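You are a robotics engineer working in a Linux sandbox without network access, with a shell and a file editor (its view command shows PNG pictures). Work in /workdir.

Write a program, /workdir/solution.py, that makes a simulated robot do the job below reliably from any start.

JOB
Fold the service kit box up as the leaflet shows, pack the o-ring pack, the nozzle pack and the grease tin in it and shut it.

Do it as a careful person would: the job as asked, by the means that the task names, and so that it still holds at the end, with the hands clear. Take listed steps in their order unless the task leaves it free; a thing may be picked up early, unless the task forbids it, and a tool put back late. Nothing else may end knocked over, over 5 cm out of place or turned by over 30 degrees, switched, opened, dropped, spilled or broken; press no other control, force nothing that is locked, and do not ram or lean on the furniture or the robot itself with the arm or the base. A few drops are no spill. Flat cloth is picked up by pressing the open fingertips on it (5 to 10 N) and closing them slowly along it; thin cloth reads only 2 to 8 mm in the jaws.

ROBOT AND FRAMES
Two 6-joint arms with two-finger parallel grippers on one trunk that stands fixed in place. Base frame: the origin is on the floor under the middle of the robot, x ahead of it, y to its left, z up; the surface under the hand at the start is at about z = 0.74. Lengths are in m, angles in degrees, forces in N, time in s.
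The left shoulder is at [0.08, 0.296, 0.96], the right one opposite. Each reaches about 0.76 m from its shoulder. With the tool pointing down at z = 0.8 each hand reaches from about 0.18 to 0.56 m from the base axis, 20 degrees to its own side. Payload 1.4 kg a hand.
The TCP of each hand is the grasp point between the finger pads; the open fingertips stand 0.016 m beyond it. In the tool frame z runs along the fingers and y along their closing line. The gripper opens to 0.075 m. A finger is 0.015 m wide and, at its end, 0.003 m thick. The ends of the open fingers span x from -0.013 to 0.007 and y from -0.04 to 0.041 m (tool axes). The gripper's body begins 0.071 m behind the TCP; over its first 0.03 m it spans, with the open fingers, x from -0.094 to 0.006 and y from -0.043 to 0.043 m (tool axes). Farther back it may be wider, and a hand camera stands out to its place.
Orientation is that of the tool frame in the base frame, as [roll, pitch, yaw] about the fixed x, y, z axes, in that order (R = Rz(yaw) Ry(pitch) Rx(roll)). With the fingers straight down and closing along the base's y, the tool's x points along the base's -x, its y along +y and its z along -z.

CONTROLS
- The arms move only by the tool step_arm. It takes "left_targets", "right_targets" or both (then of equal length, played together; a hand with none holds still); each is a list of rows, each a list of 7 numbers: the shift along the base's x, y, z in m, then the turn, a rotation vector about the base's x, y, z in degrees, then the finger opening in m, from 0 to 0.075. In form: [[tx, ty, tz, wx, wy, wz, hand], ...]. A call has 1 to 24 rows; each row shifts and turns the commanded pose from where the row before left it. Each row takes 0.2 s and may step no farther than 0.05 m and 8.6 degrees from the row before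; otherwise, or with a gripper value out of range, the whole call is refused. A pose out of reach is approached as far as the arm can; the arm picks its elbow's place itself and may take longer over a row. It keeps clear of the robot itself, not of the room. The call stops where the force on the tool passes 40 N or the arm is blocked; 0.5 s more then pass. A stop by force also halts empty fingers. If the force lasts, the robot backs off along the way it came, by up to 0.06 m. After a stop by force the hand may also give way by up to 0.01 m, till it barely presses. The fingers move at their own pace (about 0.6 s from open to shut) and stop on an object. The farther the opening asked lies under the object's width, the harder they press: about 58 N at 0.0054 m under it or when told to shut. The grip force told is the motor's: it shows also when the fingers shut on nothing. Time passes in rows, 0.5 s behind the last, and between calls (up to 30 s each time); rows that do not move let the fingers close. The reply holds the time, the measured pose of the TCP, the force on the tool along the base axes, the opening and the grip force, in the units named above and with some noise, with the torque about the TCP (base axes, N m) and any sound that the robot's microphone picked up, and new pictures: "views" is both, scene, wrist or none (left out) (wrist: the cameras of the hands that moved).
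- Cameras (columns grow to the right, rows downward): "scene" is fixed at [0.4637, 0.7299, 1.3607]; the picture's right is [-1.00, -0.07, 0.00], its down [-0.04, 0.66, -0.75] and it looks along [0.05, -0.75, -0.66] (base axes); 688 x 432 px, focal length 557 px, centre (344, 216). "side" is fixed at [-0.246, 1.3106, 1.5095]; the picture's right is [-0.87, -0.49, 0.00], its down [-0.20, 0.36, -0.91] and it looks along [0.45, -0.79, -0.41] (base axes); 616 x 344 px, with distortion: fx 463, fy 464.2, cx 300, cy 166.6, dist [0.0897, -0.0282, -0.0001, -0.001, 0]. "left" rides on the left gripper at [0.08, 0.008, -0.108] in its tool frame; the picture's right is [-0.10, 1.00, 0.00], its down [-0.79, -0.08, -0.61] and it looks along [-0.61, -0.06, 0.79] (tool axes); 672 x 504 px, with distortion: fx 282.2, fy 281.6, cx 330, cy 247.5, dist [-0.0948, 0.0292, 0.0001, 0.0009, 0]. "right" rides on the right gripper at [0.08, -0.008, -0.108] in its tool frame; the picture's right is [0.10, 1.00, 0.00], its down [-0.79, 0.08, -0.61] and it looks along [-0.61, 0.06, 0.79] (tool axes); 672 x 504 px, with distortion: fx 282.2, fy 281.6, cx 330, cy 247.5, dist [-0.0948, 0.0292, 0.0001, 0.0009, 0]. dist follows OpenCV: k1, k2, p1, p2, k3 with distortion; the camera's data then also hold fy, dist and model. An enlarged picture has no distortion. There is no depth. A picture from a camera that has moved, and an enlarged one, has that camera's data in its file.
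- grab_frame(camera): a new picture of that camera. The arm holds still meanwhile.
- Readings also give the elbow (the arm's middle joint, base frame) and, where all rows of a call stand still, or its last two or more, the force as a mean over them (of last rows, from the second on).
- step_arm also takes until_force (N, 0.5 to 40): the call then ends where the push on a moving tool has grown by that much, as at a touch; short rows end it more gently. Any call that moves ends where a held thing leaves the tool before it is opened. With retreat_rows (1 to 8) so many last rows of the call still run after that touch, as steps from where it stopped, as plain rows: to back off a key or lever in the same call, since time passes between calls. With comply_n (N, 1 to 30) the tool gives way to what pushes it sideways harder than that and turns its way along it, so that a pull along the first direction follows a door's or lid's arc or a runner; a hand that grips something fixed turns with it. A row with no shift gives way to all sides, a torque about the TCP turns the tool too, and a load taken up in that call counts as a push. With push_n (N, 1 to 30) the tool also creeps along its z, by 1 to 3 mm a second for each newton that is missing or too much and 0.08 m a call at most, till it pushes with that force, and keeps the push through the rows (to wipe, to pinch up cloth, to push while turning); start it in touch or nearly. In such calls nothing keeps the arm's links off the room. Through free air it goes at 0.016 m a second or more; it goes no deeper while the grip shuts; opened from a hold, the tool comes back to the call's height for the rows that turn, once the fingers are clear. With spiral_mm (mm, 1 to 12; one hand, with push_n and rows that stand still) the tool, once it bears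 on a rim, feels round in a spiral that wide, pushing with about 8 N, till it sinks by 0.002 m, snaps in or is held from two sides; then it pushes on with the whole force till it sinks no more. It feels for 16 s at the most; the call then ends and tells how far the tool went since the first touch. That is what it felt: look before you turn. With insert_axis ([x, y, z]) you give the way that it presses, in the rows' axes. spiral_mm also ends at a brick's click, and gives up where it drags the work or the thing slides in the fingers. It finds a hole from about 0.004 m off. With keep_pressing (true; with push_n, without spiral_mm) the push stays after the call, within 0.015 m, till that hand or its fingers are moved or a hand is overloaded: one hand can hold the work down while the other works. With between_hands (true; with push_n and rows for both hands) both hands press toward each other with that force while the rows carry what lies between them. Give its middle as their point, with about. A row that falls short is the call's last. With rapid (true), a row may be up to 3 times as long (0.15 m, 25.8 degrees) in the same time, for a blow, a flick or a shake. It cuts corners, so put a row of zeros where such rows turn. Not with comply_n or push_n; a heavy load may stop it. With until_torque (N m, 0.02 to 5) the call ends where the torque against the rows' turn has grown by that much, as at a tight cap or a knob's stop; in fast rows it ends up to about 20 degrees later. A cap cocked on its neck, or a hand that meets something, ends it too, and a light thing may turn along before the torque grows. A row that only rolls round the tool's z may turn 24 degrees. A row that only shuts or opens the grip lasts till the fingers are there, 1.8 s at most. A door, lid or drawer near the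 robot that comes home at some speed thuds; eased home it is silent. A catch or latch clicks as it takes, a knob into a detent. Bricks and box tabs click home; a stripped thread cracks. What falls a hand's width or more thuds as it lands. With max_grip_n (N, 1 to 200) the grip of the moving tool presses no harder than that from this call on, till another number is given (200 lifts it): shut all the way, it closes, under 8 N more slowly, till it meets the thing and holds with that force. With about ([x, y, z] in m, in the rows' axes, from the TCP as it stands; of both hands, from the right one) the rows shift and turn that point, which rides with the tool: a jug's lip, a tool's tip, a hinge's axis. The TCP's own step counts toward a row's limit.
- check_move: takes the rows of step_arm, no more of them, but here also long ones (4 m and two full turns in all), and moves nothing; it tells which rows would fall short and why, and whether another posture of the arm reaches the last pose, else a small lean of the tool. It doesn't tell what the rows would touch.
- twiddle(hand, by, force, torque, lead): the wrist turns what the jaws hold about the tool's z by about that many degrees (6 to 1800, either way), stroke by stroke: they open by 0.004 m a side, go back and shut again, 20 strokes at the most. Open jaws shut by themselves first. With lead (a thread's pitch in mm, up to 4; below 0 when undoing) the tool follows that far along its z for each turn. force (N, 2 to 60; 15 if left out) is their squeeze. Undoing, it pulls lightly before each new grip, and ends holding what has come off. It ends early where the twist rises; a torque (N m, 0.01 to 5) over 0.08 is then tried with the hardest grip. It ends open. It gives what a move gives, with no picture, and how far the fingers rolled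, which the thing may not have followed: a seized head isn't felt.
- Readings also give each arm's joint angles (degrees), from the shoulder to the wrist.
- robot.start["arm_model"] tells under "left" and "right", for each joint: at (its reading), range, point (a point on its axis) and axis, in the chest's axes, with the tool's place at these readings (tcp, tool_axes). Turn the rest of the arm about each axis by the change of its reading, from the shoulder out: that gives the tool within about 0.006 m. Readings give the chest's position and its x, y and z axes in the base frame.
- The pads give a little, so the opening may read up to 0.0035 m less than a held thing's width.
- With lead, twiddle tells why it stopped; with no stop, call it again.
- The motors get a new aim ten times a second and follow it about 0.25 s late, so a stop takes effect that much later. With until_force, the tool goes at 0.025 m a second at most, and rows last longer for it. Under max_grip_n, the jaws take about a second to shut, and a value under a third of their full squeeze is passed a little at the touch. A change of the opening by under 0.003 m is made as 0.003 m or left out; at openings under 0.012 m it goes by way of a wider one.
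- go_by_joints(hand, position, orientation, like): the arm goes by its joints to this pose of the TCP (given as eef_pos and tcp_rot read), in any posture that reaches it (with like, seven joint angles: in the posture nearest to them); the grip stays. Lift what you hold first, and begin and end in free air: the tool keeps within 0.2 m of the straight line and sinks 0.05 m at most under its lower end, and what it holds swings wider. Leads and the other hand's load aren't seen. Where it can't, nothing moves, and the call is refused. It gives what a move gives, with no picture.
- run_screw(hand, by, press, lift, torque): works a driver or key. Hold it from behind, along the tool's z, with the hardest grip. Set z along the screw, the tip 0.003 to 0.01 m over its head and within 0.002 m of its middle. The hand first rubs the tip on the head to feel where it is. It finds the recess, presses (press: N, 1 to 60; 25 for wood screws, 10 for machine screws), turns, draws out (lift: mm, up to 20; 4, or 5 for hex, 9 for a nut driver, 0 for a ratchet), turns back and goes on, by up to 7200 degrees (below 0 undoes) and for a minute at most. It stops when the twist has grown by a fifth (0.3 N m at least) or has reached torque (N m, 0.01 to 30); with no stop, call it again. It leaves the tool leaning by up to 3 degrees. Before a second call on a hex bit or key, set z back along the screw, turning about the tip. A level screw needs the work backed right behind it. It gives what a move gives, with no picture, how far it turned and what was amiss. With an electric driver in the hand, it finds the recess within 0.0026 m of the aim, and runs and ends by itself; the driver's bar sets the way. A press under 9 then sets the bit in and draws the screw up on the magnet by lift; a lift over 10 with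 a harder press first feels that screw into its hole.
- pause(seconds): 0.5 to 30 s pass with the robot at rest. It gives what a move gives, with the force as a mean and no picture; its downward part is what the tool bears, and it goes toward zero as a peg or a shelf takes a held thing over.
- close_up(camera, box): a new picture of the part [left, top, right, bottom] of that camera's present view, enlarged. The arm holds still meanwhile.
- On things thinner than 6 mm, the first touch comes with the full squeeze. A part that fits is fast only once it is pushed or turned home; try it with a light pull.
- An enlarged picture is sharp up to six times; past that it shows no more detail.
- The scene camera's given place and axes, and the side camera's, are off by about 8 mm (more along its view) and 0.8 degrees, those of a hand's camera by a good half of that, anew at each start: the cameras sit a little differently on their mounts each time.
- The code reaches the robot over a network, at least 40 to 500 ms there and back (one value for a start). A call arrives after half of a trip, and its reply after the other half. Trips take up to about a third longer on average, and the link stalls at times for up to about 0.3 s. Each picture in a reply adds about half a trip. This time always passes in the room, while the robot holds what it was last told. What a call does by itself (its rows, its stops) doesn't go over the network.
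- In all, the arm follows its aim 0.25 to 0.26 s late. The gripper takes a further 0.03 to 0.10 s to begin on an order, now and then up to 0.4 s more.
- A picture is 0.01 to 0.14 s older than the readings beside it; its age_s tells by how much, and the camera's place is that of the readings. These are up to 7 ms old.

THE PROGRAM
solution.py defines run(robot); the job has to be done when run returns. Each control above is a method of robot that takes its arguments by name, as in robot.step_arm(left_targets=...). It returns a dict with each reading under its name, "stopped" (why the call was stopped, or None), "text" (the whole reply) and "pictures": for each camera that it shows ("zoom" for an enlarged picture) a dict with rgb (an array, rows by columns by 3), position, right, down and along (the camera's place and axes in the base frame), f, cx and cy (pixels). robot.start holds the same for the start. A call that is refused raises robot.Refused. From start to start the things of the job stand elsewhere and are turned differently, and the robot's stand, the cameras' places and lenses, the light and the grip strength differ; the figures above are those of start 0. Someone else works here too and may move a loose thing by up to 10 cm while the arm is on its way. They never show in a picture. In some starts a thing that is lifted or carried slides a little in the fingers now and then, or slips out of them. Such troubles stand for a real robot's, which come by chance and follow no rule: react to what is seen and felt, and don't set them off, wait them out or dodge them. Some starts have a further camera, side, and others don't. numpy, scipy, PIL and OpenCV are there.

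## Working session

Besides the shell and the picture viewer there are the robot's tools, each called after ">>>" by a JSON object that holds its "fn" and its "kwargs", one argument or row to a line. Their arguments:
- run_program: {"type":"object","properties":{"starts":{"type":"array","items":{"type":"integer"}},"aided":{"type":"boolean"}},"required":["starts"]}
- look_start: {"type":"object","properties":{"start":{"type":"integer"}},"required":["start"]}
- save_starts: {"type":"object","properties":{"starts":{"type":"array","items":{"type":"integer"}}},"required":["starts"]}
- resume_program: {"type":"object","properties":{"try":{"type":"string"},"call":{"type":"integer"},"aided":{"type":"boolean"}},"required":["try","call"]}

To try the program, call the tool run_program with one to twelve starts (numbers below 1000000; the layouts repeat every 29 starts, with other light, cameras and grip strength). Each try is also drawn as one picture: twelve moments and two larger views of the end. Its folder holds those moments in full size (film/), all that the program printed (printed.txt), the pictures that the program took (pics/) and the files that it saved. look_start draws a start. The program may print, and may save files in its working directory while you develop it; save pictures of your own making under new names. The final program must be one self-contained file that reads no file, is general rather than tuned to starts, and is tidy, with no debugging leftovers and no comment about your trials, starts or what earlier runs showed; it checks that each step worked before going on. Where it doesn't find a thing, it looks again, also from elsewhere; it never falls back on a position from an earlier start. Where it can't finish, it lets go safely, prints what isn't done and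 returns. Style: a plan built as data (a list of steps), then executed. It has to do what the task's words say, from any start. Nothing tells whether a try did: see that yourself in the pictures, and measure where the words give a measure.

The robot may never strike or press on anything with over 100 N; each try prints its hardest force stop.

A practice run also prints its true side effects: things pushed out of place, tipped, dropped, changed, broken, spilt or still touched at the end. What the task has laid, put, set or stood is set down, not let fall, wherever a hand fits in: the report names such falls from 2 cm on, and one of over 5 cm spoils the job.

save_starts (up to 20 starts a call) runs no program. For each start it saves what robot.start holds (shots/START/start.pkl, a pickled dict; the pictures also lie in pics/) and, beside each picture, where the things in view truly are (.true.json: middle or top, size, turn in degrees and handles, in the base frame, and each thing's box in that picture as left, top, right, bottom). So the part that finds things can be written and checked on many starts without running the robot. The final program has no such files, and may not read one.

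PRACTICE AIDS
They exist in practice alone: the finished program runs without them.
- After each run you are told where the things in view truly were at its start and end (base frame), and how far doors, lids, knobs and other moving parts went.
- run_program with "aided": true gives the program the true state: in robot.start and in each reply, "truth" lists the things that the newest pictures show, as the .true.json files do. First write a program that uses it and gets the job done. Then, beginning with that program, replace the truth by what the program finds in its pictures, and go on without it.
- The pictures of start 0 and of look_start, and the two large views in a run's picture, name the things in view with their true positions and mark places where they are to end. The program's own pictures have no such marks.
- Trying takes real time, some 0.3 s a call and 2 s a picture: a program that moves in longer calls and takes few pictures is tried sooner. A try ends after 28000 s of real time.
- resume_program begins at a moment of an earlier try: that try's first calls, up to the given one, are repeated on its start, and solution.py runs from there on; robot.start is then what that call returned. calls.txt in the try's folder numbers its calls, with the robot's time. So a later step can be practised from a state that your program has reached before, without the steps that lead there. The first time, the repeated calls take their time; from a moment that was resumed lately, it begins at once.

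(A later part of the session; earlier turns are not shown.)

```bash
cd /workdir; ls; cat build.sh; wc -l src/*.py; cat exp/x9.py; cat exp/dev.py
```

```text
__pycache__
build.sh
exp
pics
runs
shots
solution.py
src
start0
tmp
#!/bin/bash
cd /workdir; cat src/kin.py src/card.py src/vision.py src/motion.py src/body.py src/track.py src/find.py src/work.py src/task.py "$@" > solution.py; python3 -c "import runpy; runpy.run_path('solution.py')['run']" && echo built
   59 src/body.py
   77 src/card.py
  206 src/find.py
  130 src/kin.py
  281 src/motion.py
  414 src/task.py
  279 src/track.py
   57 src/vision.py
  541 src/work.py
 2044 total
def run(robot):
    job=load('095_start39/ck_22.pkl',robot); job.rig.take(robot.start)
    for h,a in job.arms.items():
        job.rig.reset(h, Way(PARK[h]).moved(np.array([.01, 0, -.015])).T); job.rig.go(h, Way(PARK[h], 0.))
    steps=plan(job); job.box.angles|={'lid':54,'back wall':49,'tuck':28}; job.box.T[1,3]+=.008; job.look(steps[22].creases)
    WATCH.update(angles=('back wall','lid','tuck'),step=30.)
    ON[0]=job
    try: carry_out(job,steps[23])
    except Trouble as e: print('FAILED',e)

import pickle, os, time, traceback
np.set_printoptions(precision=1,suppress=True,linewidth=200)
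def truth_angles(truth):
    out={}
    for t in truth:
        if 'now' in t and t['name'].startswith('service kit box '):
            n=t['name'][16:].replace('lid wing','wing')
            out[n if n in HINGES else 'tuck' if ('flap' in n or 'tuck' in n) else n]=t['now']
    return out
def truth_box(truth):
    T={t['name']:t for t in truth}; A=[];B=[]
    ref={'':(0,0),' left front ear':(-94.3,109),' right front ear':(-94.3,-109),' left side':(0,109.2),' right side':(0,-109.2),' inner wall':(-143.1,0),' front wall':(-91.9,0),' wall top':(-117.7,0),' back wall':(91.9,0),' left back ear':(91.1,109),' right back ear':(91.1,-109),' lid':(178.3,0),' left lid wing':(181.1,98.8),' right lid wing':(181.1,-98.8)}
    for k,p in ref.items():
        if 'service kit box'+k in T: A.append(complex(*p)/1000); B.append(complex(*T['service kit box'+k]['centre'][:2]))
    A,B=np.array(A),np.array(B); r=((B-B.mean())*np.conj(A-A.mean())).sum(); r/=abs(r); c=B.mean()-r*A.mean()
    return pose(rz(np.degrees(np.angle(r))),[c.real,c.imag,.74])
def overlay(view,box,name=None):
    im=np.ascontiguousarray(view.rgb[...,::-1]); k,P,u,n=visible_edges(view,box); ok=agreement([view],box)
    im[view.hidden>0]=im[view.hidden>0]//2+np.uint8([60,0,0])
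    for p,o in zip(u,ok): cv2.circle(im,(int(p[0]*16),int(p[1]*16)),16,(0,200,0) if o else (0,0,255),-1,cv2.LINE_AA,4)
    if name: cv2.imwrite(name,im)
    return im
def abbr(k): return ''.join(w[0] for w in k.split()).upper()
def short(a): return ' '.join(abbr(k)+f'={v:.0f}' for k,v in a.items() if abs(v)>2.5)
COST={}
import builtins
def print(*a,echo=False):
    with open('log.txt','a') as f: builtins.print(*a,file=f)
    if echo or str(a[0]).startswith(('FAILED','end call')): builtins.print(*a)
class Count:
    def __init__(s,robot,n=0): s.robot=robot; s.n=n; s.start=robot.start; s.Refused=robot.Refused; s.truth={}; s.fresh={}; s.t=0; s.note(robot.start)
    def note(s,r):
        s.t=r.get('time_s',s.t)
        if r.get('truth') and r.get('pictures'):
            s.truth|={t['name']:t for t in r['truth']}; s.fresh|={t['name']:t for t in r['truth']}
    def __getattr__(s,k):
        f=getattr(s.robot,k)
        def g(**kw):
            s.n+=1; t=time.time(); r=f(**kw); s.note(r); c=COST.setdefault(k,[0,0]); c[0]+=1; c[1]+=time.time()-t
            extra=[l[:200] for l in r['text'].split('\n') if not l.startswith(('time','left_','right_','chest','left joints','right joints')) and 'times; it has' not in l and l.strip() and l!='taken' and not l.startswith('stops so far')]
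            if extra: print('  call',s.n,extra)
            return r
        return g
def register_module():
    import sys,types
    m=types.ModuleType(__name__); m.__dict__.update(globals()); sys.modules[__name__]=m
def lean_view(v):
    v=copy.copy(v); v.rgb=cv2.imencode('.png',v.rgb)[1]; v.hidden=cv2.imencode('.png',v.hidden)[1]; v.white=None; v.tints=None; return v
def full_view(v,table=None):
    v=copy.copy(v); v.rgb=cv2.imdecode(v.rgb,1); v.hidden=cv2.imdecode(v.hidden,0); v.white=whiteness(v.rgb); return v
def save(name,job):
    register_module(); r=job.rig.robot; job.rig.robot=None; rep=job.rig.reply; job.rig.reply=None
    for t in job.tips.values():
        for v,_,_ in t: v.tints=v.white=v.rgb=v.hidden=None
    pickle.dump((r.n,job),open(f'ck_{name}.pkl','wb')); job.rig.robot=r; job.rig.reply=rep
class U(pickle.Unpickler):
    def find_class(s,m,n): return globals()[n] if n in globals() and not m.startswith(('numpy','scipy','builtins')) else super().find_class(m,n)
def load(path,robot):
    n,job=U(open('/workdir/runs/'+path,'rb')).load(); job.rig.robot=Count(robot,n); job.rig.reply=robot.start
    if not hasattr(job,'latched'):
        job.latched=('wall top','inner wall') if job.locked() else (); job.trust=1.
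        for t in job.things: t.packed=t.T is not None and job.locked() and np.linalg.norm(t.T[:3,3]-job.box.T[:3,3])<.07
    return job
def resumed(robot):
    if FROM: return FROM,int(FROM.split('_')[-1][:-4])
    """(checkpoint path, step) whose call time matches the start"""
    import glob
    found=[]
    for d in sorted(glob.glob('/workdir/runs/0[6-9]*')+glob.glob('/workdir/runs/1*'))[::-1]:
        if not os.path.exists(d+'/calls.txt'): continue
        for l in open(d+'/calls.txt'):
            w=l.split()
            if len(w)>2 and w[0].isdigit() and abs(float(w[1])-robot.start['time_s'])<6:
                for p in glob.glob(d+'/ck_*.pkl'):
                    n,job=U(open(p,'rb')).load()
                    if n==int(w[0]) and max(np.abs(a.chain.fk(a.q)[:3,3]-robot.start[h+'_eef_pos']).max() for h,a in job.arms.items())<.0015: found.append((p[14:],int(p.split('_')[-1][:-4])))
        if found: return min(found,key=lambda f:f[1])
def load_of(arm):
    qa=arm.chain.ik(arm.aim,arm.q); J=arm.chain.jacobian(arm.q)[1]
    tau=(qa-arm.q-arm.lead(arm.q,arm.side))*arm.STIFFNESS; w=1/(arm.FRICTION*arm.STIFFNESS)
    return np.linalg.lstsq(J[:3].T*w[:,None],tau*w,rcond=None)[0]
def true_place(job):
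    T=job.rig.robot.truth; b=T.get('service kit box')
    if not b: return None
    ax=[T[k]['axis'] for k in T if k.endswith(('front wall','back wall')) and k in job.rig.robot.fresh]
    yaw=np.degrees(np.arctan2(-ax[0][0],ax[0][1])) if ax and not b.get('tilt') else b['yaw']+90
    return np.array(b['centre']),(yaw-yaw_of(job.box.T)+90)%180-90,b.get('tilt')
def report(job,tag):
    r=job.rig.robot; b=job.box
    out=f'{tag} t{r.t:.0f} trust{share(getattr(b,"hits",np.zeros(0))):.2f} box{b.T[:2,3]*1000} {yaw_of(b.T):.1f} {short(b.angles)}'
    p=true_place(job)
    if p:
        ta=truth_angles(r.fresh.values())
        out+=f' || off{(p[0]-b.T[:3,3])[:2]*1000} {p[1]:.1f}'+(f' tilt{p[2]}' if p[2] else '')+' true: '+' '.join(f'{abbr(k)}={v:.0f}' for k,v in ta.items() if abs(v-b.angles[k])>2.5)
        for t in job.things:
            if t.T is not None and t.name in r.fresh:
                c=r.fresh[t.name]; e=(np.array(c['centre'])-t.T[:3,3])[:2]*1000-(p[0]-b.T[:3,3])[:2]*1000; y=0 if t.round else (c['yaw']-yaw_of(t.T)+90)%180-90
                if np.abs(e).max()>3.5 or abs(y)>4 or c.get('tilt'): out+=f' !{t.name[:3]}{e} {y:.0f} m{t.match:.2f} tilt{c.get("tilt")}'
    print(out)
def say(job,tag,h=None,finger=0,cam='scene'):
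    r=job.rig.robot; r.fresh={}; r.grab_frame(camera=cam); out='    '+tag
    if h:
        a=job.arms[h]; out+=f' {job.tip(h,finger)} F{job.frame[:3,:3].T@load_of(a)} o{a.opening*1000:.1f}'
    p=true_place(job); print(out,short(truth_angles(r.fresh.values())),f'box{(p[0]-job.box.T[:3,3])*1000} {p[1]:.0f} t{p[2]}' if p else '')
_follow=follow_card; _look=Job.look; _survey=Job.survey; _find=Thing.find
LOOKS=[]
def follow_card(views,box,before,creases):
    global VIEWS
    LOOKS.append(([lean_view(v) for v in views],copy.deepcopy(box),dict(before),dict(creases))); VIEWS=views; return _follow(views,box,before,creases)
def look(job,creases={}):
    r=job.rig.robot; r.fresh={}; LOOKS.clear(); t=time.process_time()
    try: _look(job,creases); views=VIEWS
    finally:
        register_module(); pickle.dump((LOOKS[:],list(r.fresh.values()),job.things,job.eyes.table),open(f'look_{r.n:04d}.pkl','wb'))
    cv2.imwrite(f'look_{r.n:04d}.jpg',np.hstack([cv2.resize(overlay(v,job.box),(600,int(600*v.size[1]/v.size[0])))[:376] for v in views]))
    report(job,f'  look{r.n}{"x"+str(len(LOOKS)) if len(LOOKS)>1 else ""} cpu{time.process_time()-t:.1f}'); return views
def survey(job,*a):
    try: _survey(job,*a)
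    finally: print('  survey',[len(v) for v in job.looks.values()],[len(v) for v in job.tips.values()],getattr(job,'misfits',np.zeros(0))*1000)
    report(job,'  surveyed')
def find(t,views,centre,reach):
    ok=_find(t,views,centre,reach)
    if len(views)==1 or reach>.2: print(f'    {t.name} m{t.match:.2f}',t.T[:3,3]*1000 if ok else None,f'{yaw_of(t.T):.0f}' if ok else '')
    return ok
_hold=Job.check_hold
def check_hold(job,hand):
    t=job.held[hand]; r=job.rig.robot; r.fresh={}; r.grab_frame(camera=hand); c=r.fresh.get(t.name); a=job.arms[hand]; p=true_place(job)
    if c: print(f'    held {t.name[:3]} o{a.opening*1000:.1f} at',(np.array(c['centre'])-apply(a.T,TIP)-(p[0]-job.box.T[:3,3] if p else 0))*1000,f'yaw{(c["yaw"]-yaw_of(a.T)+90)%180-90:.0f} tilt{c.get("tilt")}')
    _hold(job,hand)
Job.check_hold=check_hold; Job.look=look; Job.survey=survey; Thing.find=find
_first=first_to_do
def first_to_do(step):
    s=_first(step)
    if s is not step and not any(n is s or not n.done() for n in s.needs): print('  >',s.name)
    return s
UNTIL=FROM=None
MOVES=[]; _move=Rig.move; _grip=Rig.grip; GRIPS=[]
def rec_move(rig,paths,*a,**k):
    import sys
    b={h:(rig.arms[h].q.copy(),rig.arms[h].side.copy()) for h in paths}; _move(rig,paths,*a,**k)
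    f=sys._getframe(1); names=[]
    while f and len(names)<5: names.append(f.f_code.co_name); f=f.f_back
    for h in paths:
        m=rig.arms[h]; qa=m.chain.ik(m.aim,m.q); w=paths[h][-1]
        MOVES.append(dict(n=getattr(rig.robot,'n',0),hand=h,names=names,q=m.q.copy(),qa=qa,side=m.side.copy(),q0=b[h][0],side0=b[h][1],lead=m.lead(m.q,m.side),load=m.shoulder_load(m.q),push=m.push.copy(),grip=m.grip,opening=m.opening,err=apply(m.T,TIP)-apply(w.T,TIP),force=m.force))
def rec_grip(rig,h,o,**k):
    import sys
    _grip(rig,h,o,**k); GRIPS.append((getattr(rig.robot,'n',0),sys._getframe(1).f_code.co_name,sys._getframe(2).f_code.co_name,o,rig.arms[h].opening))
Rig.move=rec_move; Rig.grip=rec_grip
def run(robot):
    t0=time.time()
    if robot.start['time_s']>1: path,first=resumed(robot); job=load(path,robot); print('resumed',path,echo=True)
    else: job=Job(Count(robot)); first=0
    steps=plan(job)
    for k,step in list(enumerate(steps))[first:UNTIL]:
        save(k,job)
        if not step.done(): print(f'[{k}] {step.name} call {job.rig.robot.n} real{time.time()-t0:.0f}')
        try: carry_out(job,step)
        except job.rig.troubles as e: print('FAILED',step.name,e); break
    else: save(k+1,job); print('end call',job.rig.robot.n,f'real{time.time()-t0:.0f}')
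    pickle.dump((MOVES,GRIPS),open('moves.pkl','wb')); job.withdraw(); print('cost',{k:(n,round(t)) for k,(n,t) in COST.items()})
def snap(job,tag,cam='scene',hand=None,size=.05):
    r=job.rig.robot
    if hand: pts=apply(job.arms[hand].T,TIP)+block(*[(-1000,1000)]*3)*size
    else: pts=extent(job.box,size)
    v=job.eyes.take(cam,pts); cv2.imwrite(f's_{r.n:04d}_{tag}.jpg',v.rgb[...,::-1]); return v
```

>>> {"fn": "resume_program", "kwargs": {
  "try": "095_start39",
  "call": 838,
  "aided": true
}}

```text
start 39: the program ran to its end; ended at 2775 s after 676 calls; force stops 5, the hardest at 40 N; side effects: none; picture: runs/105_start39/film.png
truly, at the start (base frame, m): service kit box middle [0.311, 0.046, 0.741], turned -85.0 degrees; o-ring pack middle [0.32, 0.302, 0.749], turned 101.0 degrees; service kit box inside top [0.313, 0.046, 0.743], turned -85.0 degrees; nozzle pack middle [0.584, -0.092, 0.749], turned -125.0 degrees; grease tin middle [0.448, -0.156, 0.749], turned -160.0 degrees; adjusting knob middle [0.405, -0.47, 0.853], turned -90.0 degrees; service kit box left side middle [0.301, 0.155, 0.741], turned to 0.0 degrees (shut 90.0, open 0.0); service kit box left front ear middle [0.207, 0.146, 0.741], turned to -0.0 degrees (shut 90.0, open 0.0); service kit box left back ear middle [0.392, 0.163, 0.741], turned to 0.0 degrees (shut 90.0, open 0.0); scrap dish middle [0.285, -0.62, 0.752], turned -90.0 degrees; service kit box front wall middle [0.22, 0.037, 0.741], turned to -0.0 degrees (shut 90.0, open 0.0); service kit box back wall middle [0.403, 0.054, 0.741], turned to -0.0 degrees (shut 90.0, open 0.0); service kit box wall top middle [0.194, 0.035, 0.741], turned to -0.0 degrees (shut 90.0, open 0.0); service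 kit box inner wall middle [0.169, 0.033, 0.741], turned to 0.0 degrees (shut 90.0, open 0.0); service kit box left lid wing middle [0.483, 0.161, 0.741], turned to 0.0 degrees (shut 90.0, open 0.0); service kit box lid middle [0.489, 0.062, 0.741], turned to -0.0 degrees (shut 90.0, open 0.0)
truly, at the end (base frame, m): service kit box middle [0.353, 0.017, 0.741], turned 178.0 degrees; o-ring pack middle [0.385, 0.041, 0.752], turned 178.0 degrees; service kit box inside top [0.353, 0.015, 0.743], turned 178.0 degrees; nozzle pack middle [0.372, -0.015, 0.752], turned 178.0 degrees; grease tin middle [0.307, 0.017, 0.752], turned -161.0 degrees; service kit box lid flap middle [0.345, -0.232, 0.788], turned to 44.1 degrees (shut 90.0, open 0.0); service kit box right lid wing middle [0.265, -0.156, 0.776], turned to 87.4 degrees (shut 90.0, open 0.0); service kit box lid middle [0.347, -0.16, 0.759], turned to 8.0 degrees (shut 90.0, open 0.0); service kit box wall top middle [0.355, 0.083, 0.787], turned to 85.6 degrees (shut 90.0, open 0.0); service kit box right front ear middle [0.297, 0.084, 0.765], turned to 89.6 degrees (shut 90.0, open 0.0); service kit box front wall middle [0.355, 0.086, 0.764], turned to 89.4 degrees (shut 90.0, open 0.0); service kit box left lid wing middle [0.43, -0.162, 0.776], turned to 87.4 degrees (shut 90.0, open 0.0); service kit box inner wall middle [0.355, 0.079, 0.765], turned to 93.4 degrees (shut 90.0, open 0.0); adjusting knob middle [0.405, -0.47, 0.853], turned -90.0 degrees; service kit box right back ear middle [0.29, -0.048, 0.764], turned to 88.0 degrees (shut 90.0, open 0.0); service kit box right side middle [0.266, 0.019, 0.764], turned to 89.0 degrees (shut 90.0, open 0.0)
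truly, parts that move: service kit box left side turns from 90 (shut) to 0 (open) degrees: 0 at the start, 0 to 89.1 on the way, 89 at the end; service kit box left front ear turns from 90 (shut) to 0 (open) degrees: -0 at the start, -0 to 90 on the way, 89.6 at the end; service kit box left back ear turns from 90 (shut) to 0 (open) degrees: 0 at the start, 0 to 88.4 on the way, 88.2 at the end; service kit box front wall turns from 90 (shut) to 0 (open) degrees: -0 at the start, -0 to 90.5 on the way, 89.4 at the end; service kit box back wall turns from 90 (shut) to 0 (open) degrees: -0 at the start, -0 to 51.9 on the way, 4.7 at the end; service kit box wall top turns from 90 (shut) to 0 (open) degrees: -0 at the start, -0 to 87.8 on the way, 85.6 at the end; service kit box inner wall turns from 90 (shut) to 0 (open) degrees: 0 at the start, 0 to 95 on the way, 93.4 at the end; service kit box left lid wing turns from 90 (shut) to 0 (open) degrees: 0 at the start, 0 to 87.9 on the way, 87.4 at the end
FAILED cannot bring the tuck within reach
```

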